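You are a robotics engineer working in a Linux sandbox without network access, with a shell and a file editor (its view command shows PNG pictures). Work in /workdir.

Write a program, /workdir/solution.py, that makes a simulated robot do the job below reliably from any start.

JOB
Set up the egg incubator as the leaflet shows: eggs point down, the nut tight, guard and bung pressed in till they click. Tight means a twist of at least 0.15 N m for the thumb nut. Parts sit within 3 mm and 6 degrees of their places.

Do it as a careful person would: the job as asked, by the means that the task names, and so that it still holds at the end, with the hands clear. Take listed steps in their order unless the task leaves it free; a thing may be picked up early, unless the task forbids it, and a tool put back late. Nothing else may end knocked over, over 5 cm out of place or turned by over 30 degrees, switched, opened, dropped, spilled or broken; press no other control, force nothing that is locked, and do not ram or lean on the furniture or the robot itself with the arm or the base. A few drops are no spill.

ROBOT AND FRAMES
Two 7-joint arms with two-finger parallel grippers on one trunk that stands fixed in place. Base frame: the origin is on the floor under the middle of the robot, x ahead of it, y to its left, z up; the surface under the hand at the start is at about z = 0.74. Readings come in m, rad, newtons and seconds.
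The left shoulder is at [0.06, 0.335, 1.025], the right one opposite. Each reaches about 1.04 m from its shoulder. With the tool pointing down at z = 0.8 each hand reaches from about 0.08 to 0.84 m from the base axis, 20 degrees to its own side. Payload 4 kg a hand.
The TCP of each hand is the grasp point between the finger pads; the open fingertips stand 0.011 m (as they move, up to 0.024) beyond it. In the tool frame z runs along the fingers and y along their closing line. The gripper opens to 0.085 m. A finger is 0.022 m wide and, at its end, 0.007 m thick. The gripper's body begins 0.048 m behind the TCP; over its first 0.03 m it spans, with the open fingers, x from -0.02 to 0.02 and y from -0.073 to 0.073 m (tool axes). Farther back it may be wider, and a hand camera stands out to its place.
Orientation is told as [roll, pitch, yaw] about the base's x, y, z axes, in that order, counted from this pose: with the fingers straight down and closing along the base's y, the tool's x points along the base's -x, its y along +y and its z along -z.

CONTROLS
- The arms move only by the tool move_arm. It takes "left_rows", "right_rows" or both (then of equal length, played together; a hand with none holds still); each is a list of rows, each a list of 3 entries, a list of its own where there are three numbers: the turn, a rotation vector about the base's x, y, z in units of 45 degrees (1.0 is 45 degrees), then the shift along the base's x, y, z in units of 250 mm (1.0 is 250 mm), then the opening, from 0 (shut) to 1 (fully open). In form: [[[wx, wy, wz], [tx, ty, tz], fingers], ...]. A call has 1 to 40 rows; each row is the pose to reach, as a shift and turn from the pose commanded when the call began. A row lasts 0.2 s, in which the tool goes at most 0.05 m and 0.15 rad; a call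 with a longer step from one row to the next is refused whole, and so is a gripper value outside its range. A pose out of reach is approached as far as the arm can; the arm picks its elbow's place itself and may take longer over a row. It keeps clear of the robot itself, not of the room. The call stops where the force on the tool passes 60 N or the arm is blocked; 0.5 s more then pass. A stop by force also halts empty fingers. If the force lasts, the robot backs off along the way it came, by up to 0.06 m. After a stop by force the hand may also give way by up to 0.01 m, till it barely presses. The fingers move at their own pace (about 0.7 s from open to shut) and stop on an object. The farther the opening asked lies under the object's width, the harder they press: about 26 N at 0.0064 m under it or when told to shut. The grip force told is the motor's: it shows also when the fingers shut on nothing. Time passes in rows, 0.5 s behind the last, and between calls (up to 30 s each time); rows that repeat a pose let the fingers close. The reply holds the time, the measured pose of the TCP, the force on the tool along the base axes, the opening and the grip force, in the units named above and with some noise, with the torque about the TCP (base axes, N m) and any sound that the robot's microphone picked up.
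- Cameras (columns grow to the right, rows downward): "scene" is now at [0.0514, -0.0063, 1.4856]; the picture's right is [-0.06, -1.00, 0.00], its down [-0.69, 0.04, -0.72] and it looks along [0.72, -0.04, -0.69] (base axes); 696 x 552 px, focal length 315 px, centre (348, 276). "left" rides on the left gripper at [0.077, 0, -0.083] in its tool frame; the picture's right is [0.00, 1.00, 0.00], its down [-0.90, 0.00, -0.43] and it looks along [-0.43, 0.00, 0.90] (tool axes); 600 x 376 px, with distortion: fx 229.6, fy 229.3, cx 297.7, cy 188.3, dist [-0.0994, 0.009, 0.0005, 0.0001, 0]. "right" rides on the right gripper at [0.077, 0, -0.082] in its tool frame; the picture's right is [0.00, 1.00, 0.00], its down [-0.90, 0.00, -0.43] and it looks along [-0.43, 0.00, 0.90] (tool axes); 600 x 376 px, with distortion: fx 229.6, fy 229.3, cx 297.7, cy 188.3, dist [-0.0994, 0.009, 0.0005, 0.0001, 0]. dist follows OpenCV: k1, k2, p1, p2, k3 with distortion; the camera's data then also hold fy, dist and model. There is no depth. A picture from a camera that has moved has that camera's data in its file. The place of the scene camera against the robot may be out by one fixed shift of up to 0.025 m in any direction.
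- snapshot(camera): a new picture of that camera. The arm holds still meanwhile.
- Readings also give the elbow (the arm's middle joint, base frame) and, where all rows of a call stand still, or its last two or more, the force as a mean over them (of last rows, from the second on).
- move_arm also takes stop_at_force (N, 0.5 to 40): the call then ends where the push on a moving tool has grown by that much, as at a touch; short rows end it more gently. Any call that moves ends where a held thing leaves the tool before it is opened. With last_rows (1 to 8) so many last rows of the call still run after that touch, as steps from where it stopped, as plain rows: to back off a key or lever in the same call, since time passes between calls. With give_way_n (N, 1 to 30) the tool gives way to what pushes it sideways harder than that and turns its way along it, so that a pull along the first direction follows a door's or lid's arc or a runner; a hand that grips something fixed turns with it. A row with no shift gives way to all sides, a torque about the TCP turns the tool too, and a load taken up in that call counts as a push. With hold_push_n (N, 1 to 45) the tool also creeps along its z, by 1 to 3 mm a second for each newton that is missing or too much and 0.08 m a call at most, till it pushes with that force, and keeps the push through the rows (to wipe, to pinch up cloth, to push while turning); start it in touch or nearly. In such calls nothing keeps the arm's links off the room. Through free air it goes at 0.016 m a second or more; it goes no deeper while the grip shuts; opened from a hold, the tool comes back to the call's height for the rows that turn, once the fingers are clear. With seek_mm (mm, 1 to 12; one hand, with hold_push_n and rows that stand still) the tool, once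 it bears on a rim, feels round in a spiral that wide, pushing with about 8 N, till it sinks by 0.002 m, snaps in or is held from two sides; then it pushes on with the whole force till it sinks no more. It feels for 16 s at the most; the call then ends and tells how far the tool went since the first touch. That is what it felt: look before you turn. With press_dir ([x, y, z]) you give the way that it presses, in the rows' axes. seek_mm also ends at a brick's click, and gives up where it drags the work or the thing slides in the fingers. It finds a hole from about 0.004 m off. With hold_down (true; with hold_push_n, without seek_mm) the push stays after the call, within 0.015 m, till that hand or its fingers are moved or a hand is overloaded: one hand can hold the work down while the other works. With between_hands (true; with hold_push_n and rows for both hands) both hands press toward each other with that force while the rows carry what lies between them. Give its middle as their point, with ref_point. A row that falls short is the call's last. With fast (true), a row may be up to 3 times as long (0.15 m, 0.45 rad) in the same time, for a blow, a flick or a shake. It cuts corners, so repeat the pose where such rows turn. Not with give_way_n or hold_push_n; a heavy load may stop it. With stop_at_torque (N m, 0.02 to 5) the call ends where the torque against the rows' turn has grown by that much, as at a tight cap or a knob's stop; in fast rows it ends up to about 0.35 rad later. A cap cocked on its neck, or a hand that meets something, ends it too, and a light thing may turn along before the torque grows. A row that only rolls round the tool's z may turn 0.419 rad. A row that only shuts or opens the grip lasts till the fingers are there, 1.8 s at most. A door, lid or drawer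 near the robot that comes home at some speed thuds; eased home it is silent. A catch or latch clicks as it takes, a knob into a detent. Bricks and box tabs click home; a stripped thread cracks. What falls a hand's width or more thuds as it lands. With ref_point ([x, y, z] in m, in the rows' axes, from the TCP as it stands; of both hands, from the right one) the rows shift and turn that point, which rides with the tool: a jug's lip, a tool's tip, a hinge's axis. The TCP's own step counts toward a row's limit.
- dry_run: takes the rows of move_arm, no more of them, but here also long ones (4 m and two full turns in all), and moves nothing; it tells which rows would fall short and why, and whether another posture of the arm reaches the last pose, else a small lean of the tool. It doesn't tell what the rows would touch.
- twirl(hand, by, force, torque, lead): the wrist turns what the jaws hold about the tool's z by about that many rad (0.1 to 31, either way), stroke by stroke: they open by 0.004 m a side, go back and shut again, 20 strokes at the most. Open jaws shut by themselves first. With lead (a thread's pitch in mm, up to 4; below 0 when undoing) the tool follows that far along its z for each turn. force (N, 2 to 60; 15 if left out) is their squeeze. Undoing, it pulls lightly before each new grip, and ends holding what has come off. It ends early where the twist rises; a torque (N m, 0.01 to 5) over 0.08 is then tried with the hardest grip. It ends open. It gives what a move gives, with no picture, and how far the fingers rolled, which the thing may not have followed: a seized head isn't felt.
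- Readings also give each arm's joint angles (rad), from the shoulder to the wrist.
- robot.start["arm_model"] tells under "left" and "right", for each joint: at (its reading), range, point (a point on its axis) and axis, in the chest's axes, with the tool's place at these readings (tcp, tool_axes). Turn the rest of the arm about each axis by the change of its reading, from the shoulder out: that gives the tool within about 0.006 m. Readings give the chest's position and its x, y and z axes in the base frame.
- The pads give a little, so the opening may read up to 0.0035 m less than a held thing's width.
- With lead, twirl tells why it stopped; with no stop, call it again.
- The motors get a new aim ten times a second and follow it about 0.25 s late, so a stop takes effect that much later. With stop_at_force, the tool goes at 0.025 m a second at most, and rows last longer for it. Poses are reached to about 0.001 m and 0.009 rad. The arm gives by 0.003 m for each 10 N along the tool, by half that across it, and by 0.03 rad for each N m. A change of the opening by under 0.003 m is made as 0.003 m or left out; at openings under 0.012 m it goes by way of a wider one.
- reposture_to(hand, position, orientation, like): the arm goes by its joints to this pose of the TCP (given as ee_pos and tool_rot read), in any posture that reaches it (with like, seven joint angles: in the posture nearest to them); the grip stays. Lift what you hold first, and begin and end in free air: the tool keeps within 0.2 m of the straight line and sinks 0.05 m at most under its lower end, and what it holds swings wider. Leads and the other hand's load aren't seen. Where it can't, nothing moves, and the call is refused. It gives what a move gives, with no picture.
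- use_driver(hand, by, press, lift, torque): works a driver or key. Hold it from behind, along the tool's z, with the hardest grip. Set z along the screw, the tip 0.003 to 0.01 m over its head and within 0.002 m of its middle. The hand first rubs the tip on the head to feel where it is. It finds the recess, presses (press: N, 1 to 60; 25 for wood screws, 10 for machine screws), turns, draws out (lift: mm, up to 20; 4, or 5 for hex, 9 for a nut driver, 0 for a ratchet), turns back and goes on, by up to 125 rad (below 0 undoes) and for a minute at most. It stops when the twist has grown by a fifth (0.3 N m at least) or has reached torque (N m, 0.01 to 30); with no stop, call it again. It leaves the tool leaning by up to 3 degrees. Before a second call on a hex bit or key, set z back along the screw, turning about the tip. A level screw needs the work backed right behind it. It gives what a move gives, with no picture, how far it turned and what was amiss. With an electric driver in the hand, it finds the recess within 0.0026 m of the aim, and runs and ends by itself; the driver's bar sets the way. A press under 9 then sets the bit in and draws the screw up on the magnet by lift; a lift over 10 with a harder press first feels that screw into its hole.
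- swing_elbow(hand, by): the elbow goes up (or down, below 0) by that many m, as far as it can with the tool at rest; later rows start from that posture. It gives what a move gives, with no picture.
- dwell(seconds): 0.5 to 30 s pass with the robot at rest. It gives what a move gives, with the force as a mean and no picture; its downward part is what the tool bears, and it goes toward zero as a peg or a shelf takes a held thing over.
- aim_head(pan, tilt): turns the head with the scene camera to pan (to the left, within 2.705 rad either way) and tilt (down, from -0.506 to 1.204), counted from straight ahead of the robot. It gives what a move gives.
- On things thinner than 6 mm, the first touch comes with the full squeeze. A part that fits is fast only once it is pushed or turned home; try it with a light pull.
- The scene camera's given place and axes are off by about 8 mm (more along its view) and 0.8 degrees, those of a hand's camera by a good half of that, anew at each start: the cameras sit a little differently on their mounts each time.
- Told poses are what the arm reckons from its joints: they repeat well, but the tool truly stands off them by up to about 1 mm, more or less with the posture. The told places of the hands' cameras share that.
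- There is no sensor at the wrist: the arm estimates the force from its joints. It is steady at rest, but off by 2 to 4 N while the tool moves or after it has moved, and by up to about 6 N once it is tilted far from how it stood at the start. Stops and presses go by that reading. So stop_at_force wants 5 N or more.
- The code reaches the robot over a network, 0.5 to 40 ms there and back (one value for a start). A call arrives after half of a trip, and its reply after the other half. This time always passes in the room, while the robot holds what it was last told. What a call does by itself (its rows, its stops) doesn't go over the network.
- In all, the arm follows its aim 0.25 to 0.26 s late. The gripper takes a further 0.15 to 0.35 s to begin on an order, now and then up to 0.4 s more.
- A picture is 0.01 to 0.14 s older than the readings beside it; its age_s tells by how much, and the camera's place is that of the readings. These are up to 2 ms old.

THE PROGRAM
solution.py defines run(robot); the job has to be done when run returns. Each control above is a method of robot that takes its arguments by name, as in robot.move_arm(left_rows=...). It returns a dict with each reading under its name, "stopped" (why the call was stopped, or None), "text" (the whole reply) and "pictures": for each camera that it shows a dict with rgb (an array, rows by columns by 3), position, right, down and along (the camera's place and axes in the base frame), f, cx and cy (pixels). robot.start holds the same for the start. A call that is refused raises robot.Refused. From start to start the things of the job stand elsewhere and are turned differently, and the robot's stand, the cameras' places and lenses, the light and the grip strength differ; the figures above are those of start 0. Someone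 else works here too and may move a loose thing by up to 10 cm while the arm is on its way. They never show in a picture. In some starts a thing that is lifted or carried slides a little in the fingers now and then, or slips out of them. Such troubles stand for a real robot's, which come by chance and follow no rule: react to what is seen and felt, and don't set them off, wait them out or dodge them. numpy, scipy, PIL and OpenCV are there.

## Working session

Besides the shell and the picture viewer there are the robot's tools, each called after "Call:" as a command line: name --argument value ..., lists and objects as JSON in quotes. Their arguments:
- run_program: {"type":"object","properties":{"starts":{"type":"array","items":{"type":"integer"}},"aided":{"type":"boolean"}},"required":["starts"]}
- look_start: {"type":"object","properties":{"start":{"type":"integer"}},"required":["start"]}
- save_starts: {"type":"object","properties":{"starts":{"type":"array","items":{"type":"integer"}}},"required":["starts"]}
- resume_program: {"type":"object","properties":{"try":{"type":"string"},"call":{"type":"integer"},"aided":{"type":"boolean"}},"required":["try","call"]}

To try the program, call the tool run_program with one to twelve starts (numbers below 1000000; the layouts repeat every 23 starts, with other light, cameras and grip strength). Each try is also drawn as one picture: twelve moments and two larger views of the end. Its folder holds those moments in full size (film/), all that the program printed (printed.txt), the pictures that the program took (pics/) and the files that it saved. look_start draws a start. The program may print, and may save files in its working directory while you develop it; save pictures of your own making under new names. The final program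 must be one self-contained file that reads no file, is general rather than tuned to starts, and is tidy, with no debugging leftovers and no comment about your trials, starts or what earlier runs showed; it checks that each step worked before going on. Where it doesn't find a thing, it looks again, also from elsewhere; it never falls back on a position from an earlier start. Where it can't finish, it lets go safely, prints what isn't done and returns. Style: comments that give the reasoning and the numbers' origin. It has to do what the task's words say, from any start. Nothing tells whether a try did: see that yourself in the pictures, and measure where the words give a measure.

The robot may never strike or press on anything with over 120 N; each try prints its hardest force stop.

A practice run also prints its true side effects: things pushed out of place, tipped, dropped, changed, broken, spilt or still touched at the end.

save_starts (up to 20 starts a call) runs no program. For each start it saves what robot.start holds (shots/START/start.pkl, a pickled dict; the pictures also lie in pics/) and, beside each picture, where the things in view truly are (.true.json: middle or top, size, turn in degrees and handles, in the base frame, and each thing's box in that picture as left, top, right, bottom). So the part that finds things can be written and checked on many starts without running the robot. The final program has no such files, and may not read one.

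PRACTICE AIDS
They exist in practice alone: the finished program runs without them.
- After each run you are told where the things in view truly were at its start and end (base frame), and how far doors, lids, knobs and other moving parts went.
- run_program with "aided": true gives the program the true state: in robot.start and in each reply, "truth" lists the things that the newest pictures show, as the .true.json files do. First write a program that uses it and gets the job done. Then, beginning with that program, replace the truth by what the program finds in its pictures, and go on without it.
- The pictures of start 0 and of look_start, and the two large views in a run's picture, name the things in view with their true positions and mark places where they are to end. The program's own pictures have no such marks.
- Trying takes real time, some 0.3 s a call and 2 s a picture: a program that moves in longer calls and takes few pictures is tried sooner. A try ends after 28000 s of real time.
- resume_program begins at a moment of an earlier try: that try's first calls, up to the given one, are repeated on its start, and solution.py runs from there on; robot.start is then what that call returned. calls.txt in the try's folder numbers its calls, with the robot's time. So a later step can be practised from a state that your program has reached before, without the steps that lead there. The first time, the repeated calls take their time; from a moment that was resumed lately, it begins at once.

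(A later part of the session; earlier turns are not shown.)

```bash
cd /workdir && cat src/p2_vision.py
```

```text
# ---------------------------------------------------------------------------------------------------------------
# Seeing
# ---------------------------------------------------------------------------------------------------------------

class Camera:
    """What is learnt about a hand camera during the run."""

    def __init__(self):
        self.told = None             # its axes and place in the tool's frame, as its first picture tells them
        self.mount = np.zeros(6)     # true place less told place: shift and rotation in the camera's axes
        self.table_colour = None     # all colours are judged against the table's, which cancels the light's cast
        self.calibrated = False


def lookup(image, uv):
    """The image's values at points uv (..., 2), interpolated."""
    flat = uv.reshape(-1, 2).astype(np.float32)
    padded = np.vstack([flat, np.zeros((512 - len(flat) % 512, 2), np.float32)]).reshape(-1, 512, 2)
    values = cv2.remap(image, padded, None, cv2.INTER_LINEAR, borderMode=cv2.BORDER_REPLICATE)
    return values.reshape((-1,) + image.shape[2:])[:len(flat)].reshape(uv.shape[:-1] + image.shape[2:])


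class View:
    """A picture of a hand camera, with the camera's place and the hand that hides part of it."""

    def __init__(self, picture, camera, tool_R, tool_p, opening, held=None):
        self.rgb, self.camera, self.held = picture['rgb'], camera, held
        if camera.told is None:
            u, _, vt = np.linalg.svd(np.array([picture['right'], picture['down'], picture['along']]).T)
            camera.told = tool_R.T @ u @ vt, tool_R.T @ (picture['position'] - tool_p)
        # The told places of camera and tool differ by up to 1 mm. Only the tool's is used, so that both agree.
        self.told_R, self.told_p = tool_R @ camera.told[0], tool_p + tool_R @ camera.told[1]
        self.focal = np.array([picture['f'], picture.get('fy', picture['f'])])
        self.centre = np.array([picture['cx'], picture['cy']])
        self.dist = np.array(picture.get('dist', np.zeros(5)), float)
        self.hand = Thing('hand', tool_R, tool_p, Shape(hand_solids(opening)[:11]))
        self.cache = {}

    @property
    def R(self):
        return self.told_R @ turn(self.camera.mount[3:])

    @property
    def p(self):
        return self.told_p + self.told_R @ self.camera.mount[:3]

    def pixels(self, local):
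        depth = np.maximum(local[..., 2], 5 * MM)
        x, y = local[..., 0] / depth, local[..., 1] / depth
        k1, k2, p1, p2, k3 = self.dist
        r2 = x * x + y * y
        bend = 1 + r2 * (k1 + r2 * (k2 + r2 * k3))
        return np.stack([x * bend + 2 * p1 * x * y + p2 * (r2 + 2 * x * x),
                         y * bend + p1 * (r2 + 2 * y * y) + 2 * p2 * x * y], -1) * self.focal + self.centre

    def project(self, points):
        return self.pixels((points - self.p) @ self.R)

    def shows(self, points, border=6):
        local = (points - self.p) @ self.R
        uv = self.pixels(local)
        ahead = np.hypot(local[..., 0], local[..., 1]) < 1.9 * local[..., 2]
        return ahead & np.all((uv > border) & (uv < np.array(self.rgb.shape[1::-1]) - border), -1)

    def free_of_hand(self):
        """1 where the picture isn't hidden by the fingers."""
        mask = np.ones(self.rgb.shape[:2], np.float32)
        for centre, half in zip(self.hand.shape.centres, self.hand.shape.halves):
            grid = np.stack(np.meshgrid(*[np.linspace(-h, h, 3) for h in half + 3 * MM]), -1).reshape(-1, 3)
            uv = self.project((centre + grid) @ self.hand.R.T + self.hand.p)
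            cv2.fillConvexPoly(mask, cv2.convexHull(np.clip(uv, -2000, 2000).astype(np.int32)), 0)
        return mask

    def log_colour(self):
        smooth = cv2.GaussianBlur(self.rgb.astype(np.float32), (0, 0), 1.0) + 4
        red, green, blue = np.log(smooth).transpose(2, 0, 1)
        return np.dstack([red - green, blue - green, green])

    def colour(self, name):
        """How well each pixel has this colour, 0 to 1. The limits lie midway between the parts' colours."""
        if name not in self.cache:
            a, b, light = (self.log_colour() - self.camera.table_colour).astype(np.float32).transpose(2, 0, 1)
            grey = ramp(b - a, 0.13, 0.24) * ramp(b - a, 0.75, 0.55)
            tan = ramp(b, -0.04, -0.11) * ramp(b, -0.75, -0.55) * ramp(a, 0.5, 0.35)
            self.cache[name] = {
                'yellow': lambda: ramp(b, -0.45, -0.7) * ramp(np.abs(a), 0.35, 0.2),
                'blue': lambda: ramp(b - a, 0.6, 0.9) * ramp(b, 0.2, 0.35),
                'green': lambda: ramp(a, -0.3, -0.5) * ramp(b, 0.2, 0.05),
                'white': lambda: grey * ramp(light, 0.1, 0.4),
                # The nut is glossy: its top looks anything from black to as light as the white guard.
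                'grey': lambda: np.maximum(grey, ramp(light, -0.9, -1.3) * ramp(b - a, 0, 0.1) * ramp(b - a, 0.75, 0.55)),
                'shell': lambda: tan * ramp(a, 0.02, 0.065),
                'wood': lambda: tan * ramp(a, 0.09, 0.05) * ramp(a, -0.2, -0.1) * ramp(light, -0.2, 0.1),
                'table': lambda: ramp(np.hypot(a, b - 0.02), 0.15, 0.1) * ramp(np.abs(light), 0.6, 0.45),
                'metal': lambda: metal_map(a, b, light),
            }[name]().astype(np.float32)
        return self.cache[name]

    def channel(self, name):
        """A mix of red, green and blue in which a part stands out; 'any' keeps brightness and both hues."""
        key = 'channel ' + name
        if key not in self.cache:
            r, g, b = (self.rgb * np.float32(100 / np.exp(self.camera.table_colour[2]))).transpose(2, 0, 1)
            self.cache[key] = np.ascontiguousarray({
                'yellow': lambda: g - b, 'green': lambda: g - r, 'blue': lambda: b - r,
                'white': lambda: np.minimum(np.minimum(r, g), b), 'light': lambda: (r + g + b) / 3,
                'dark': lambda: -(r + g + b) / 3, 'any': lambda: np.dstack([(r + g + b) / 3, r - g, g - b]),
            }[name](), np.float32)
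        return self.cache[key]

    def slopes(self, name, blur):
        key = name, blur
        if key not in self.cache:
            smooth = np.atleast_3d(cv2.GaussianBlur(self.channel(name), (0, 0), blur))
            self.cache[key] = [np.ascontiguousarray(g).squeeze() for g in np.gradient(smooth, axis=(1, 0))]
        return self.cache[key]


def metal_map(a, b, light):
    """Polished steel mirrors the room: it is greyer than the table just around it, and lighter or darker."""
    def local(x):
        return x - cv2.resize(cv2.medianBlur(cv2.resize(x, None, fx=1 / 12, fy=1 / 12), 5), x.shape[::-1])

    greyer, lighter = local(b - a), local(light)
    return ramp(greyer + 0.15 * np.abs(lighter), 0.04, 0.16) * ramp(b - a, 0.7, 0.5) * ramp(b - a, -0.05, 0.03)


def learn_table_colour(views):
    """The table fills most of the area before the robot, so its colour is the median there."""
    grid = np.mgrid[0.3:0.8:0.01, -0.5:0.45:0.01, TABLE:TABLE + 0.5].reshape(3, -1).T
    found = []
    for view in views:
        uv = view.project(grid[view.shows(grid)])
        found.append(lookup(view.log_colour(), uv)[lookup(view.free_of_hand(), uv) > 0.5])
    found = np.vstack(found)
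    near = np.linalg.norm((found - np.median(found, 0))[:, :2], axis=1) < 0.1
    views[0].camera.table_colour = np.median(found[near], 0)


RAY_STEPS = np.cumsum(np.r_[2, np.linspace(1.5, 5, 44)]) * MM


def hidden(view, points, thing, others):
    """Which points of a thing lie behind something: each line of sight is followed for 150 mm."""
    rays = unit(view.p - points)
    steps = points[:, None] + rays[:, None] * RAY_STEPS[:, None]
    blocked = np.zeros(len(points), bool)
    for other in [thing] + [o for o in [*others, view.held] if o and o is not thing]:
        to_other = other.middle - points
        along = np.clip(np.sum(to_other * rays, 1), 0, RAY_STEPS[-1])
        near = ~blocked & (np.linalg.norm(to_other - along[:, None] * rays, axis=1) < other.shape.radius + 2 * MM)
        if near.any():
            # A line of sight grazes the thing's own surface, and begins on whatever the thing touches.
            margin = -0.7 * MM if other is thing else np.minimum(0.15 * RAY_STEPS - 1.5 * MM, 1.2 * MM)
            blocked[near] = np.any(other.distance(steps[near], True) < margin, 1)
    steps = view.p - rays[:, None] * np.arange(50, 146, 3)[:, None] * MM
    before = np.linalg.norm(steps - view.p, axis=2) < np.linalg.norm(points - view.p, axis=1)[:, None] - 2 * MM
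    margin = 1.5 * MM if view.camera.calibrated else 6 * MM
    return blocked | np.any((view.hand.distance(steps) < margin) & before, 1)


class Edges:
    """Points on the outlines of a thing as a view should show them, with the outward normals in the picture."""

    def __init__(self, view, thing, others):
        R, p = view.R, view.p
        points, ahead, index = [np.zeros((0, 3))], [np.zeros((0, 3))], [np.zeros(0, int)]
        for k, outline in enumerate(thing.shape.outlines):
            world = outline.points @ thing.R.T + thing.p
            local = (world - p) @ R
            if local[:, 2].min() < 10 * MM:
                continue
            flat = local[:, :2] / local[:, 2:] * view.focal
            i = cv2.convexHull(flat.astype(np.float32), returnPoints=False)[:, 0]
            j = np.roll(i, -1)
            lengths = np.linalg.norm(flat[j] - flat[i], axis=1)
            ends = np.r_[0, np.cumsum(lengths)]
            along = np.arange(outline.gap / 2, ends[-1], max(outline.gap, ends[-1] / 400))
            e = np.searchsorted(ends, along) - 1
            i, j, t = i[e], j[e], (along - ends[e]) / lengths[e]
            t = t * local[i, 2] / (t * local[i, 2] + (1 - t) * local[j, 2])
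            keep = outline.points[i, 2] * (1 - t) + outline.points[j, 2] * t > outline.above
            points.append((world[i] + (world[j] - world[i]) * t[:, None])[keep])
            ahead.append(unit(world[j] - world[i])[keep])
            index.append(np.full(keep.sum(), k))
        points, ahead, index = np.vstack(points), np.vstack(ahead), np.concatenate(index)
        self.total = max(len(points), 1)
        keep = view.shows(points)
        if keep.any():
            keep[keep] = ~hidden(view, points[keep], thing, others)
        self.view, self.points, self.index = view, points[keep], index[keep]
        self.uv = view.project(self.points)
        tangent = unit(view.project(self.points + 0.1 * MM * ahead[keep]) - self.uv)
        self.normals = np.c_[tangent[:, 1], -tangent[:, 0]]
        self.groups = [(thing.shape.outlines[k], self.index == k) for k in np.unique(self.index)]
        # Through the cover edges stay sharp, but colours fade.
        self.coloured = view.held is None or view.held.kind != 'cover'
        # Pixels per metre by which each point moves in the picture as it moves along the base's axes.
        self.motion = np.stack([view.project(self.points + 0.1 * MM * axis) - self.uv for axis in np.eye(3)], -1) / (
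            0.1 * MM)

    def measure(self, reach):
        """Finds the real edge along each normal: its offset (px) and a weight that is 0 where there is none."""
        offsets, weights = np.zeros(len(self.uv)), np.zeros(len(self.uv))
        s = np.arange(-reach - 1.5, reach + 1.6, 0.25)
        for outline, chosen in self.groups:
            uv, n = self.uv[chosen], self.normals[chosen]
            line = uv[:, None] + n[:, None] * s[:, None]
            image = self.view.channel(outline.channel)
            profile = sum(lookup(image, line + k * n[:, None, ::-1] * [-1, 1]) for k in (-1, 0, 1)) / 3
            slope = 4 * gaussian_filter1d(profile, 2.5, axis=1, order=1, mode='nearest')
            slope = np.linalg.norm(slope, axis=2) if outline.channel == 'any' else -outline.sign * slope
            merit = np.tanh(slope / 25) * np.exp(-0.5 * (s / reach) ** 2)
            if outline.colour and self.coloured:
                merit = merit * (0.15 + lookup(self.view.colour(outline.colour), line - 2 * outline.sign * n[:, None]))
            peak = (slope[:, 1:-1] >= slope[:, :-2]) & (slope[:, 1:-1] > slope[:, 2:])
            k, row = np.argmax(merit[:, 1:-1] * peak, 1) + 1, np.arange(len(uv))
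            before, top, after = slope[row, k - 1], slope[row, k], slope[row, k + 1]
            offsets[chosen] = s[k] + 0.25 * np.clip((after - before) / np.maximum(
                2 * (2 * top - before - after), 1e-6), -1, 1)
            # The grain of the pictures alone gives slopes of 1 to 2 grey levels a pixel.
            weights[chosen] = ramp(top, 2, 6) * peak[row, k - 1]
        return offsets, weights

    def colour_match(self):
        match = np.ones(len(self.uv))
        for outline, chosen in self.groups:
            if outline.colour and self.coloured:
                beside = self.uv[chosen] - 2.5 * outline.sign * self.normals[chosen]
                match[chosen] = ramp(lookup(self.view.colour(outline.colour), beside), -0.1, 0.5)
        return match


def on_table(thing):
    """The ways in which a thing on a level surface is free, as columns of shift and turn, one sigma each."""
    turns = thing.kind in ('base', 'plate', 'cover', 'stand', 'block') or 0.5 < thing.tilt < np.pi - 0.5
    return np.diag([10 * MM, 10 * MM, 0, 0, 0, 10 * DEG * turns])


def fit(thing, views, others=(), reaches=(4, 2.5, 1.5), freedom=None, calibrate=False):
    """Moves the thing (and, to calibrate, the camera on its mount) until its outlines lie on the pictures' edges.

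    Sets and returns thing.score, the share of the outline in sight that an edge of the right colour confirms.
    """
    if not views:
        return rate(thing, views)
    freedom = on_table(thing) if freedom is None else freedom
    mount_sigma = np.r_[[6 * MM] * 3, [0.6 * DEG] * 3] * calibrate
    camera = views[0].camera
    gone = np.r_[np.zeros(6), camera.mount / np.maximum(mount_sigma, 1e-9) * calibrate]
    for reach in reaches:
        rows, offsets, weights = [], [], []
        for view in views:
            edges = Edges(view, thing, others)
            push = np.einsum('ni,nij->nj', edges.normals, edges.motion)
            own = np.c_[push, np.cross(edges.points - thing.middle, push)] @ freedom
            mount = -np.c_[push @ view.R, np.cross(edges.points - view.p, push) @ view.R] * mount_sigma
            offset, weight = edges.measure(reach)
            rows.append(np.c_[own, mount]), offsets.append(offset), weights.append(weight)
        rows, offsets, weights = np.vstack(rows), np.concatenate(offsets), np.concatenate(weights)
        step = np.zeros(12)
        for scale in np.linspace(reach, 0.25 * reach, 6):
            # Neighbouring points err alike, so each counts as if it were good to a whole pixel only.
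            w = weights / (1 + ((offsets - rows @ step) / scale) ** 2)
            step = np.linalg.solve(rows.T @ (rows * w[:, None]) + np.eye(12), rows.T @ (w * offsets) - gone)
        gone += step
        move = freedom @ step[:6]
        thing.shift(move[:3], move[3:])
        camera.mount = camera.mount + mount_sigma * step[6:]
    return rate(thing, views, others)


def rate(thing, views, others=()):
    """The share of the visible outline that the pictures confirm; thing.seen is the share that is visible."""
    good = count = total = 0
    for view in views:
        edges = Edges(view, thing, others)
        offsets, weights = edges.measure(2)
        good += np.sum(weights * np.exp(-0.5 * (offsets / 0.9) ** 2) * edges.colour_match())
        count, total = count + len(offsets), total + edges.total
    thing.score, thing.seen, thing.evidence = good / (count + 5), count / max(total, 1), good - 0.35 * count
    return thing.score


def outline_shift(view, thing, moved):
    """By how many pixels (root mean square) the visible outline of a thing shifts if it takes another pose."""
    edges = Edges(view, thing, [])
    uv = view.project((edges.points - thing.p) @ thing.R @ moved.R.T + moved.p)
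    return np.sqrt(np.sum(np.sum((uv - edges.uv) * edges.normals, 1) ** 2) / (len(uv) + 1))


def slide(thing, views, others, radius):
    """Slides the thing over a grid on the table to where its outlines meet the most edges; returns that merit."""
    step = max(radius / 9, 1.0 * MM)
    grid = np.mgrid[-radius:radius + step / 2:step, -radius:radius + step / 2:step].reshape(2, -1).T
    merit, count = np.zeros(len(grid)), 0
    for view in views:
        edges = Edges(view, thing, others)
        blur = float(np.clip(np.round(0.5 * step * view.focal[0] / np.linalg.norm(thing.middle - view.p)), 1, 3))
        count += len(edges.uv)
        for outline, chosen in edges.groups:
            n = edges.normals[chosen]
            uv = edges.uv[chosen] + np.einsum('nij,gj->gni', edges.motion[chosen][..., :2], grid)
            gx, gy = [lookup(g, uv).reshape(uv.shape[:2] + (-1,)) for g in view.slopes(outline.channel, blur)]
            across, along = gx * n[:, :1] + gy * n[:, 1:], gx * n[:, 1:] - gy * n[:, :1]
            across = np.linalg.norm(across, axis=2) if outline.channel == 'any' else -outline.sign * across[..., 0]
            value = np.tanh(np.maximum(across - 0.7 * np.linalg.norm(along, axis=2), 0) * blur / 6)
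            if outline.colour:
                value *= 0.25 + 0.75 * lookup(view.colour(outline.colour), uv - 2.5 * outline.sign * n)
            merit += value.sum(1)
    thing.shift(np.r_[grid[np.argmax(merit)], 0])
    return merit.max() / (count + 10)


CELL = 3 * MM
AREA = np.moveaxis(np.mgrid[0.18:1.05:CELL, -0.85:0.75:CELL], 0, -1)


def top_map(views, colour, height):
    """The colour seen from above on a level plane, over AREA; steep and near views count most."""
    points = np.dstack([AREA, np.full(AREA.shape[:2], TABLE + height)])
    total, weights = np.zeros(AREA.shape[:2]), np.zeros(AREA.shape[:2])
    for view in views:
        uv, away = view.project(points), points - view.p
        weight = (0.3 * np.abs(away[..., 2]) / np.sum(away ** 2, 2)) ** 3
        weight = np.minimum(weight, 1) * view.shows(points, 2) * lookup(view.free_of_hand(), uv)
        total += weight * lookup(view.colour(colour), uv)
        weights += weight
    return (total / (weights + 2e-3)).astype(np.float32)


def match_patch(picture, inside, border, yaws, count, spacing):
    """The best places (merit, xy, yaw) for a patch with colour where inside(x, y) and none where border(x, y)."""
    span = np.arange(-80, 81) * CELL
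    x, y = np.meshgrid(span, span, indexing='ij')
    merits = []
    for yaw in yaws:
        u, v = np.cos(yaw) * x + np.sin(yaw) * y, np.cos(yaw) * y - np.sin(yaw) * x
        plus, minus = inside(u, v), border(u, v) & ~inside(u, v)
        cut = min(np.argmax((plus | minus).any(0)), np.argmax((plus | minus).any(1)))
        kernel = (plus / plus.sum() - minus / minus.sum())[cut:161 - cut, cut:161 - cut]
        merits.append(cv2.filter2D(picture, -1, kernel.astype(np.float32), borderType=cv2.BORDER_CONSTANT))
    merit, which = np.max(merits, 0), np.argmax(merits, 0)
    found = []
    for _ in range(count):
        cell = np.unravel_index(np.argmax(merit), merit.shape)
        found.append((merit[cell], AREA[cell], yaws[which[cell]]))
        merit[np.linalg.norm(AREA - AREA[cell], axis=2) < spacing] = -1
    return found


def covered(things, height):
    """The cells of AREA that these things stand on."""
    mask = np.zeros(AREA.shape[:2], bool)
    for thing in things:
        near = np.linalg.norm(AREA - thing.middle[:2], axis=2) < thing.shape.radius
        points = np.c_[AREA[near], np.full(near.sum(), TABLE + height)]
        mask[near] |= thing.distance(points) < 2 * MM
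    return mask


def best_views(views, point, count=3):
    """The views that show a point best: from near, and clear of the fingers."""
    ring = point + circle(0, 0, 0, 0.02, 6)
    merits = [np.mean(view.shows(ring) * lookup(view.free_of_hand(), view.project(ring)))
              / np.linalg.norm(point - view.p) for view in views]
    return [views[k] for k in np.argsort(merits)[::-1][:count] if merits[k] > 0.3 * max(merits)]


def guesses(kind, xy, yaw, things):
    """The poses that a thing seen at about xy may have, each with whether it is free to slide."""
    if len(SHAPES[kind].patch) == 4:
        return [(resting(kind, xy, yaw + flip), True) for flip in (0, np.pi)[:1 if kind in ('stand', 'block') else 2]]
    poses = []
    for rest in RESTS.get(kind, [None]):
        lying = rest is not None and 45 < rest[0] < 135
        poses += [(resting(kind, xy, a, rest), True) for a in np.arange(0, 360, 20 if lying else 360) * DEG]
    return poses + [(seat, False) for seat in holder_seats(kind, things) if np.linalg.norm(seat.p[:2] - xy) < 30 * MM]


def identify(kind, xy, yaw, views, things, lift):
    """The pose near xy that fits the views best, or None."""
    views = best_views(views, np.r_[xy, TABLE + SHAPES[kind].patch[1] * MM], 4 if SHAPES[kind].radius > 0.1 else 3)
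    if not views:
        return None
    near = [t for t in things if np.linalg.norm(t.middle[:2] - xy) < t.shape.radius + SHAPES[kind].radius + 0.1]
    ranked = []
    for thing, loose in guesses(kind, xy, yaw, near):
        thing.shift(lift * UP)
        merit = slide(thing, views, near, (14 if loose else 3) * MM)
        if not loose or all(t.distance(thing.middle) > 7 * MM for t in near):
            ranked.append((merit, thing))
    ranked.sort(key=lambda entry: -entry[0])
    # The best of each way to rest is fitted, and the runner-up too, since a lying thing may lie end for end.
    best_of_rest = {(round(t.tilt, 1), round(t.middle[2], 3)): t for _, t in ranked[::-1]}
    finalists = [t for m, t in ranked if m > 0.6 * ranked[0][0] and t in best_of_rest.values()]
    for thing in list(finalists):
        if 0.5 < thing.tilt < np.pi - 0.5:
            finalists.append(thing.copy())
            finalists[-1].shift(np.zeros(3), UP * np.pi)
    for thing in finalists:
        fit(thing, views, near)
    # Things stand upright far more often than not, so another pose has to fit clearly better.
    return max(finalists, key=lambda t: t.evidence * (1.08 if t.tilt < 0.1 else 1), default=None)


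# The least score that shows a thing to be there; glass and polished steel give only part of their outline.
ENOUGH = {'cover': 0.3, 'thermometer': 0.42, 'stand': 0.3, 'base': 0.35, 'block': 0.35, 'nut': 0.58}


def enough(thing, least=None):
    return thing is not None and thing.score > (least or ENOUGH.get(thing.kind, 0.42))


def search(kind, views, things, count=1, around=None, least=None, lift=0):
    """Looks for up to `count` things of a kind, `lift` above the table and apart from the known things.

    around = (xy, radius) narrows the search.
    """
    colour, height, half_x, *half_y = SHAPES[kind].patch
    a = half_x * MM
    picture = top_map(views, colour, height * MM + lift)
    holders = {'egg': 'stand', 'thermometer': 'block'}.get(kind)
    picture[covered([t for t in things if t.kind != holders], 8 * MM)] = 0
    picture[np.hypot(AREA[..., 0], np.abs(AREA[..., 1]) - 0.335) > 1.0] = 0
    if around:
        picture[np.linalg.norm(AREA - around[0][:2], axis=2) > around[1] + SHAPES[kind].radius] = 0
    if half_y:
        b = half_y[0] * MM
        seeds = match_patch(picture, lambda u, v: (np.abs(u) < a) & (np.abs(v) < b),
                            lambda u, v: (np.abs(u) < a + 15 * MM) & (np.abs(v) < b + 15 * MM),
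                            np.arange(0, 180, 3) * DEG, count + 3, 1.5 * a)
    else:
        seeds = match_patch(picture, lambda u, v: np.hypot(u, v) < a, lambda u, v: np.hypot(u, v) < a + 12 * MM,
                            [0.0], count + (7 if kind == 'thermometer' else 4), 1.5 * a)
    seeds = [(xy, yaw) for merit, xy, yaw in seeds if merit > max(0.08, 0.3 * seeds[0][0])]
    if kind == 'thermometer':
        # In its block it shows its dial, and little steel.
        seeds = [(seat.p[:2], 0) for seat in holder_seats(kind, things)] + seeds
    found = []
    for xy, yaw in seeds:
        if sum(t.score > 0.65 for t in found) >= count:
            break
        thing = identify(kind, xy, yaw, views, things + [t for t in found if t.score > 0.55], lift)
        if enough(thing, least) and all(np.linalg.norm(t.middle - thing.middle) > 30 * MM for t in found):
            found.append(thing)
    return sorted(found, key=lambda t: -t.score)[:count]


def find_leaflet(views):
    """The leaflet's lower edge is the long line where the table turns white, at the far side."""
    picture = np.maximum(top_map(views, 'white', 5 * MM), 0) * (AREA[..., 0] > 0.6)
    merit, xy, yaw = match_patch(picture, lambda u, v: (u > 0) & (u < 20 * MM) & (np.abs(v) < 0.21),
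                                 lambda u, v: (u > -20 * MM) & (u < 20 * MM) & (np.abs(v) < 0.235),
                                 np.arange(-20, 21, 2) * DEG, 1, 0)[0]
    return [Thing('leaflet', turn(UP * yaw) @ turn([0, 24 * DEG, 0]), np.r_[xy, TABLE])] if merit > 0.25 else []
```

```bash
cd /workdir && cat src/p3_arm.py
```

```text
# ---------------------------------------------------------------------------------------------------------------
# Moving
# ---------------------------------------------------------------------------------------------------------------

DOWN = np.diag([-1.0, 1.0, -1.0])                       # the tool's axes at roll = pitch = yaw = 0
UPPER_ARM, FOREARM, WRIST = 0.4208, 0.3143, 0.3095      # between the joints of arm_model, and on to the TCP
FULL_OPENING = 85 * MM
ROW_SHIFT, ROW_TURN = 0.042, 0.13                       # a little under what one row may take
HOVER = 70 * MM                                         # from this high the camera's axis meets the grasp point


def tool_axes(angles):
    return Rotation.from_euler('xyz', angles).as_matrix() @ DOWN


def tool_angles(R):
    return Rotation.from_matrix(R @ DOWN).as_euler('xyz')


def rotation_between(R0, R1):
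    return Rotation.from_matrix(R1 @ R0.T).as_rotvec()


def dot(a, b):
    return np.sum(a * b, -1)


def barrier(x, easy, limit):
    """A cost that is 0 up to `easy`, grows to 1 at `limit` and is infinite beyond."""
    return np.where((x - limit) * (limit - easy) > 0, np.inf, ramp(x, easy, limit) ** 2)


def crowding(R, p, points, things):
    """The cost of the hand's points being near things, at each of the poses (R, p); infinite at a touch."""
    world = points @ R.transpose(0, 2, 1) + p[:, None]
    cost = np.where(world[..., 2].min(1) < TABLE + 2.5 * MM, np.inf, 0.0)
    for thing in things:
        near = np.isfinite(cost) & (np.linalg.norm(p - thing.middle, axis=1) < thing.shape.radius + 0.2)
        if near.any():
            gap = thing.gap(world[near], 25 * MM).min(1)
            cost[near] += np.where(gap < 1.5 * MM, np.inf, 5 * (np.exp(-gap / (5 * MM)) - np.exp(-5)))
    return cost


class Arm:
    """One arm with its gripper and camera. R and p are the tool's pose as last told."""

    def __init__(self, robot, side):
        self.robot, self.side, self.camera = robot, side, Camera()
        self.outward = 1 if side == 'left' else -1
        start = robot.start
        self.shoulder = start['chest position'] + np.dot(start['arm_model'][side]['point'][1], start['chest axes'])
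        self.read(start)
        self.asked = min(self.opening, FULL_OPENING)
        self.load = None        # the thing in the fingers, in the tool's frame
        self.width = self.grasp = self.illusion = self.origin = None      # of that grip: see Job.take
        self.parked = self.clicked = False

    def read(self, reply):
        self.reply, self.stopped = reply, reply['stopped']
        self.R, self.p = tool_axes(reply[self.side + '_tool_rot']), np.array(reply[self.side + '_ee_pos'])
        self.opening, self.squeeze = reply[self.side + '_opening'], reply[self.side + '_grip_force']
        self.joints = reply[self.side + '_joint angles']

    def call(self, control, **arguments):
        self.parked = False
        try:
            reply = getattr(self.robot, control)(**arguments)
        except self.robot.Refused as refusal:
            raise Trouble(f'the {self.side} arm refused to move ({refusal})')
        self.read(reply)
        self.clicked |= any(line.startswith('heard') and ('snap' in line or 'click' in line)
                            for line in reply['text'].splitlines())

    @property
    def held(self):
        return self.load.moved(self.R, self.p)

    def look(self):
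        picture = self.robot.snapshot(camera=self.side)['pictures'][self.side]
        return View(picture, self.camera, self.R, self.p, self.opening, self.load and self.held)

    def posture(self, R, p):
        """For tool poses, with the elbow at its highest: how far the wrist is from the shoulder, and the joints."""
        y, z = R[..., 1], R[..., 2]
        wrist = p - WRIST * z - self.shoulder
        span = np.linalg.norm(wrist, axis=-1)
        heading = np.arctan2(wrist[..., 1], wrist[..., 0])
        elbow = np.arccos(np.clip((span ** 2 - UPPER_ARM ** 2 - FOREARM ** 2) / (2 * UPPER_ARM * FOREARM), -1, 1))
        rise = np.arcsin(wrist[..., 2] / span) + np.arctan2(FOREARM * np.sin(elbow), UPPER_ARM + FOREARM * np.cos(elbow))
        level = np.stack([np.cos(heading), np.sin(heading), 0 * heading], -1)
        forearm = level * np.cos(rise - elbow)[..., None] + UP * np.sin(rise - elbow)[..., None]
        hinge, across = np.cross(forearm, z), np.cross(UP, level)
        roll = np.arctan2(dot(np.cross(across, hinge), forearm), dot(across, hinge))
        bend = np.arccos(np.clip(dot(forearm, z), -1, 1))
        twist = np.arctan2(dot(np.cross(hinge, y), z), -dot(hinge, y))
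        return span, heading, np.pi / 2 - rise, elbow, roll, bend, twist

    def strain(self, R, p):
        """The cost of holding the tool at these poses; the limits leave room for the elbow to be elsewhere."""
        span, heading, _, _, roll, bend, twist = self.posture(R, p)
        return (3 * barrier(span, 0.68, 0.728) + barrier(span, 0.42, 0.3)
                + 2 * barrier(-self.outward * heading, 35 * DEG, 62 * DEG)      # across the trunk
                + 2 * barrier(bend, 1.75, 1.96) + 2 * barrier(bend * np.cos(roll), 0.7, 0.25)
                + 2 * barrier(np.abs(twist), 1.9, 2.7))

    def effort(self, R, p, points, things):
        """The cost of working at these poses, coming from straight above."""
        cost = self.strain(R, p) / 2 + self.strain(R, p + HOVER * UP) / 2
        # An upright tool sees best, and level jaws don't press a thing into what it stands on.
        cost += 3 * barrier(np.arccos(np.clip(-R[:, 2, 2], -1, 1)), 0, 56 * DEG)
        cost += 3 * barrier(np.abs(R[:, 2, 1]), 0, np.sin(32 * DEG))
        possible = np.isfinite(cost)
        cost[possible] += crowding(R[possible], p[possible], points, things)
        return cost

    def follow(self, poses, **options):
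        """Plays poses that are one row apart; tells whether the tool came to the last."""
        while poses:
            # A row's turn counts from where its call began, so a call has to end before half a turn.
            axes = [self.R] + [R for R, _ in poses[:40]]
            turned = np.cumsum([np.linalg.norm(rotation_between(a, b)) for a, b in zip(axes, axes[1:])])
            part, poses = poses[:np.sum(turned < 2.8)], poses[np.sum(turned < 2.8):]
            rows = [[(rotation_between(self.R, R) / (45 * DEG)).tolist(), ((p - self.p) / 0.25).tolist(),
                     self.asked / FULL_OPENING] for R, p in part]
            self.call('move_arm', **{self.side + '_rows': rows}, **options)
            R, p = part[-1]
            short, askew = np.linalg.norm(p - self.p), np.linalg.norm(rotation_between(self.R, R))
            if self.stopped or short > 6 * MM or askew > 0.02:
                return False
        return True

    def move(self, R, p, step=20 * MM, **options):
        """Goes straight to a pose, `step` in each row."""
        shift, rotation = p - self.p, rotation_between(self.R, R)
        count = int(max(np.linalg.norm(shift) / step, np.linalg.norm(rotation) / (step * ROW_TURN / ROW_SHIFT))) + 1
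        shares = np.r_[np.arange(1, count + 1) / count, 1]
        return self.follow([(turn(rotation * s) @ self.R, self.p + shift * s) for s in shares], **options)

    def descend(self, R, p, heights):
        """Comes down over p by stages. Each takes out the error of the last, and the joints keep their sense,
        whereas going back and forth would leave up to 1 mm of play each time."""
        for height in heights:
            self.move(R, p + height * UP)

    def rise(self, by=HOVER):
        """Goes straight up, and draws in toward the shoulder if the arm is too short for that."""
        p = self.p + by * UP
        inward = unit((self.shoulder - p) * [1, 1, 0])
        while by > 0 and self.posture(self.R, p)[0] > 0.732:
            p = p + 2 * MM * inward
        return self.move(self.R, p, 15 * MM)

    def set_opening(self, opening):
        self.asked = float(np.clip(opening, 0, FULL_OPENING))
        self.follow([(self.R, self.p)])

    def points(self):
        """Points on the hand and on its load, in the tool's frame."""
        points = [hand_points(self.opening)[::2], hand_points(self.asked)[1::2]]
        if self.load:
            shape = self.load.shape
            points += [skin(c, h, 15 * MM) @ self.load.R.T + self.load.p for c, h in zip(shape.centres, shape.halves)]
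        return np.vstack(points)

    def route(self, R, p, things):
        """The cheapest of some ways to a pose: up, across while turning, and down, drawn in as far as is needed."""
        start, change = tool_angles(self.R), tool_angles(R) - tool_angles(self.R)
        # The last joint can't pass half a turn either way, which decides the way round for the yaw.
        (_, heading, *_), (_, new_heading, *_, twist) = self.posture(self.R, self.p), self.posture(R, p)
        expected = twist + self.outward * self.joints[6] + new_heading - heading
        change[2] = expected + wrap(change[2] - expected)
        points = self.points()

        def clearance(axes, places):
            world = points @ axes.transpose(0, 2, 1) + places[:, None]
            height = world[..., 2].min(1) - TABLE
            return np.min([thing.gap(world).min(1) for thing in things] + [height], 0), height

        # A hand that is close to something already may leave, but not come closer.
        least = min(2 * MM, clearance(self.R[None], self.p[None])[0][0] - 0.5 * MM)
        ends, best = np.array([self.p, p]), (np.inf, None)
        inward = unit((self.shoulder - ends) * [1, 1, 0])
        for detour, lift, draw in sorted((lift + draw / 2, lift, draw) for lift in (0, 0.02, 0.04, 0.07, 0.1, 0.14, 0.2)
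                                         for draw in (0, 0.03, 0.07, 0.12, 0.2)):
            if 20 * detour >= best[0]:
                break
            corner = ends + inward * np.minimum(draw, np.linalg.norm(self.shoulder - ends, axis=1) - 0.35)[:, None].clip(0)
            corner[:, 2] = np.maximum(ends[:, 2], ends[:, 2].min() + lift)
            angles, places, crossing = [], [], []
            for a, b, s0, s1 in ((self.p, corner[0], 0, 0), (corner[0], corner[1], 0, 1), (corner[1], p, 1, 1)):
                count = max(np.linalg.norm(b - a) / ROW_SHIFT, np.abs(change).sum() * (s1 - s0) / ROW_TURN)
                if count > 0.02:
                    # Each leg's last pose comes twice, so that the arm doesn't cut the corner.
                    s = np.r_[np.arange(1, int(count) + 2) / (int(count) + 1), 1][:, None]
                    angles.append(start + change * (s0 + (s1 - s0) * s)), places.append(a + (b - a) * s)
                    crossing += [s1 > s0] * len(s)
            if not places:
                return [(R, p)]
            axes, places = tool_axes(np.vstack(angles)), np.vstack(places)
            span, *_, roll, bend, _ = self.posture(axes, places)
            gap, height = clearance(axes, places)
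            # Something may have been moved unseen, so the way across passes over the tallest loose thing, an egg.
            low = height[crossing].min(initial=1)
            cost = (20 * detour + 40 * np.exp(-gap.min() / (8 * MM)) + 8 * np.exp(-gap / (10 * MM)).sum()
                    + 8 * ramp(low, 80 * MM, 50 * MM) + 10 * ramp(span, 0.715, 0.74).max() ** 2 + 50 * (span > 0.735).sum()
                    + 10 * ramp(bend, 1.85, 2.05).max() ** 2 + 10 * ramp(bend * np.cos(roll), 0.5, 0.1).max() ** 2)
            if gap.min() > least and cost < best[0]:
                best = cost, list(zip(axes, places))
        if best[1] is None:
            raise Trouble(f'there is no free way for the {self.side} hand')
        return best[1]

    def travel(self, R, p, things):
        """Goes to a pose over the things. The controller lets the elbow drift; if that leaves the tool short,
        the arm takes a fresh posture high up and near the shoulder, and goes again."""
        for retry in range(3):
            if self.follow(self.route(R, p, things)) or self.lost_load():
                return
            if retry == 0:
                self.call('swing_elbow', hand=self.side, by=0.1)
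                continue
            clear = np.r_[self.shoulder[:2] + 0.42 * unit((self.p - self.shoulder)[:2]), 1.04]
            self.follow(self.route(self.R, clear, things))
            angles = tool_angles(R)
            _, heading, upper, elbow, roll, bend, twist = self.posture(R, clear)
            like = [-self.outward * heading, upper, 0, elbow, self.outward * roll, bend, -self.outward * twist]
            self.call('reposture_to', hand=self.side, position=clear.tolist(), orientation=angles.tolist(),
                      like=[float(q) for q in like])
        raise Trouble(f'the {self.side} arm did not reach {np.round(p, 2)}')

    def lost_load(self):
        """Empty fingers go on to the opening asked, where the motor's force ends unless they are shut."""
        return self.load is not None and (self.squeeze < 4 or self.opening < self.width - 4.5 * MM)

    def park(self, things):
        if not self.parked:
            self.travel(tool_axes([0, 0, self.outward * 60 * DEG]), np.array([0.30, self.outward * 0.52, 1.03]), things)
            self.parked = True


# ---------------------------------------------------------------------------------------------------------------
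# Choosing how to take and set down a thing
# ---------------------------------------------------------------------------------------------------------------

# Where a kind is gripped (mm): the place on its axis, its width there, how far past it the fingertips should reach.
GRIPS = {'pot': [((0, 0, 26), 46, 12)], 'guard': [((0, 0, 19), 16, 7)], 'plate': [((-31, 0, 22), 16, 12)],
         'nut': [((0, 0, 15), 26, 6)], 'egg': [((0, 0, 32.5), 42.6, 9)], 'cover': [((0, 0, 80), 12, 8)],
         'bung': [((0, 0, 14), 26.6, 5)], 'thermometer': [((0, 0, 39.7), 30, 5), ((0, 0, 14), 3.2, 6)]}
SPINS = np.arange(0, 360, 15) * DEG
ROOM = 12 * MM, 7 * MM      # how much wider than a thing the fingers open to take it, and to let it go


def is_round(kind):
    return kind not in ('plate', 'cover')


class Holds:
    """All the ways to hold a kind of thing, as tool poses in its frame, indexed by [way, spin about its axis].

    The jaws always close across the thing's axis, so that the tool can lean as it likes without tilting the thing.
    """

    def __init__(self, kind):
        spins = np.array([0, np.pi]) if kind == 'cover' else SPINS
        ways = [(np.array(centre) * MM, width * MM, depth * share * MM, share, pitch)
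                for centre, width, depth in GRIPS[kind] for share in (1, 0.65, 0.35)
                for pitch in np.arange(-180, 180, 7.5) * DEG]
        self.centre, self.width, depth, share, self.pitch = map(np.array, zip(*ways))
        angles = np.stack(np.broadcast_arrays(0, self.pitch[:, None], spins), -1)
        self.R = tool_axes(angles.reshape(-1, 3)).reshape(len(ways), len(spins), 3, 3)
        beyond = depth - np.array([finger_reach(width) for width in self.width])
        self.p = self.centre[:, None] + self.R[..., 2] * beyond[:, None, None]
        self.cost = np.repeat(3 * (1 - share) ** 2 + (self.width < 6 * MM), len(spins)).reshape(len(ways), -1)
        for way, width in enumerate(self.width):
            # The hand must be clear of the rest of the thing; for a round thing one spin tells for all.
            some = slice(1) if is_round(kind) else slice(None)
            world = open_hand(width, ROOM[1]) @ self.R[way, some].transpose(0, 2, 1) + self.p[way, some, None]
            self.cost[way] += np.where(SHAPES[kind].distance(world).min(1) < 1.5 * MM, np.inf, 0)

    def efforts(self, arms, thing, others, room):
        """The cost of each hold on the thing where it is, indexed by [arm, way, spin]."""
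        R, p = thing.R @ self.R, thing.p + self.p @ thing.R.T
        cost = np.full((len(arms),) + self.cost.shape, np.inf)
        for width in np.unique(self.width):
            chosen = np.isfinite(self.cost) & (self.width == width)[:, None] & (R[..., 2, 2] < -0.5)
            for k, arm in enumerate(arms):
                cost[k][chosen] = arm.effort(R[chosen], p[chosen], open_hand(width, room), others)
        return cost


@functools.lru_cache(None)
def open_hand(width, room):
    """The hand's points around a thing; the fingertips are taken as far out as they come when they close."""
    return hand_points(width + room) + UP * (finger_reach(width) - finger_reach(width + room))


holds_of = functools.lru_cache(None)(Holds)


class Plan:
    """The best hand and hold to bring a thing to a goal, given the efforts at both ends."""

    def __init__(self, arms, thing, goal, taking, setting):
        holds = holds_of(thing.kind)
        total = taking + holds.cost + (setting.min(2, keepdims=True) if is_round(thing.kind) else setting)
        total += np.array([0.3 * arm.parked for arm in arms])[:, None, None]
        k, way, spin = np.unravel_index(np.argmin(total), total.shape)
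        self.thing, self.goal, self.arm, self.cost = thing, goal, arms[k], total[k, way, spin]
        self.R, self.p, self.width, self.centre = holds.R[way, spin], holds.p[way, spin], holds.width[way], holds.centre[way]
        self.pitch = holds.pitch[way]

    def tool(self):
        return self.thing.R @ self.R, self.thing.p + self.thing.R @ self.p


def free_spots(thing, others, near, count):
    """Roomy places on the table, well within both arms' reach, from `near` outward."""
    grid = np.mgrid[0.32:0.63:0.02, -0.5:0.36:0.02, TABLE + 0.015:TABLE + 1].reshape(3, -1).T
    room = np.min([other.distance(grid) for other in others], 0) - thing.shape.radius
    merit = np.where(room > 15 * MM, np.minimum(room, 0.09) - 0.12 * np.linalg.norm(grid - near, axis=1), -np.inf)
    spots = []
    while len(spots) < count and np.isfinite(merit.max()):
        spots.append(grid[np.argmax(merit), :2])
        merit[np.linalg.norm(grid[:, :2] - spots[-1], axis=1) < 0.15] = -np.inf
    return spots


def resting_places(thing, others, near):
    """Poses in which the thing can be put down for a fresh grip."""
    places = []
    for xy in free_spots(thing, others, near, 3):
        for rest in RESTS.get(thing.kind, [(0, thing.shape.middle[2] / MM)]):
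            # An egg isn't stood on its point on the bare table, and nothing is turned upside down.
            if rest[0] < 135 and (thing.kind, rest[0]) != ('egg', 0):
                turnable = rest[0] > 45 or not is_round(thing.kind)
                places += [resting(thing.kind, xy, yaw, rest) for yaw in (SPINS[::3] if turnable else [0])]
    return places + [seat for seat in holder_seats(thing.kind, others)
                     if all(o.kind != thing.kind or o.distance(seat.middle) > 15 * MM for o in others)]


def plan_move(arms, parts, goals, things):
    """The best next move toward getting one of the parts into one of the goals (the first is preferred).

    Where no single hold serves at both ends, the move ends at a resting place from which the next one can.
    """
    holds = holds_of(parts[0].kind)

    def efforts(thing, part, room):
        return holds.efforts(arms, thing, [t for t in things if t is not part], room)

    @functools.lru_cache(None)
    def setting(k, inside):
        # A part that is in the incubator already, but badly, isn't in its own way.
        cost = efforts(goals[k].released(), inside, ROOM[1]) + goals[k].reluctance
        if goals[k].kind == 'thermometer':
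            cost += 1.5 * ramp(holds.pitch, 5 * DEG, 30 * DEG)[:, None]     # the head would hide the stem
        return cost

    def onward(part, taking):
        inside = part if any(np.linalg.norm(part.p - goal.p) < 0.15 for goal in goals) else None
        best = None
        for k, goal in enumerate(goals):
            plan = Plan(arms, part, goal, taking, setting(k, inside))
            best = plan if best is None or plan.cost < best.cost else best
            if best.cost < 5:
                break
        return best

    for room in ROOM:
        takings = [efforts(part, part, room) for part in parts]
        plans = [onward(part, taking) for part, taking in zip(parts, takings)]
        for k, part in enumerate(parts):
            # An awkward direct move is weighed against two easy ones, but not while another part goes easily.
            if plans[k].cost > 12 and (part.tilt > 0.5 or min(plan.cost for plan in plans) > 12):
                for place in resting_places(part, [t for t in things if t is not part], (part.p + goals[0].p) / 2):
                    there = efforts(place, part, ROOM[0])
                    plan = Plan(arms, part, place, takings[k], there)
                    if plan.cost + 4 < plans[k].cost:
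                        # If no move leads on from there either, it still helps that the part is more upright.
                        plan.cost += 4 + min(onward(part, there).cost, 40 if place.tilt < part.tilt - 0.7 else np.inf)
                        plans[k] = min(plans[k], plan, key=lambda p: p.cost)
        # Lying parts go first: the tool has to lean to set them upright, which takes room.
        best = min(plans, key=lambda plan: plan.cost - 20 * (plan.thing.tilt > 0.5))
        if np.isfinite(best.cost):
            best.room = room
            return best
    raise Trouble(f'neither hand can take the {parts[0].kind} where it is')
```

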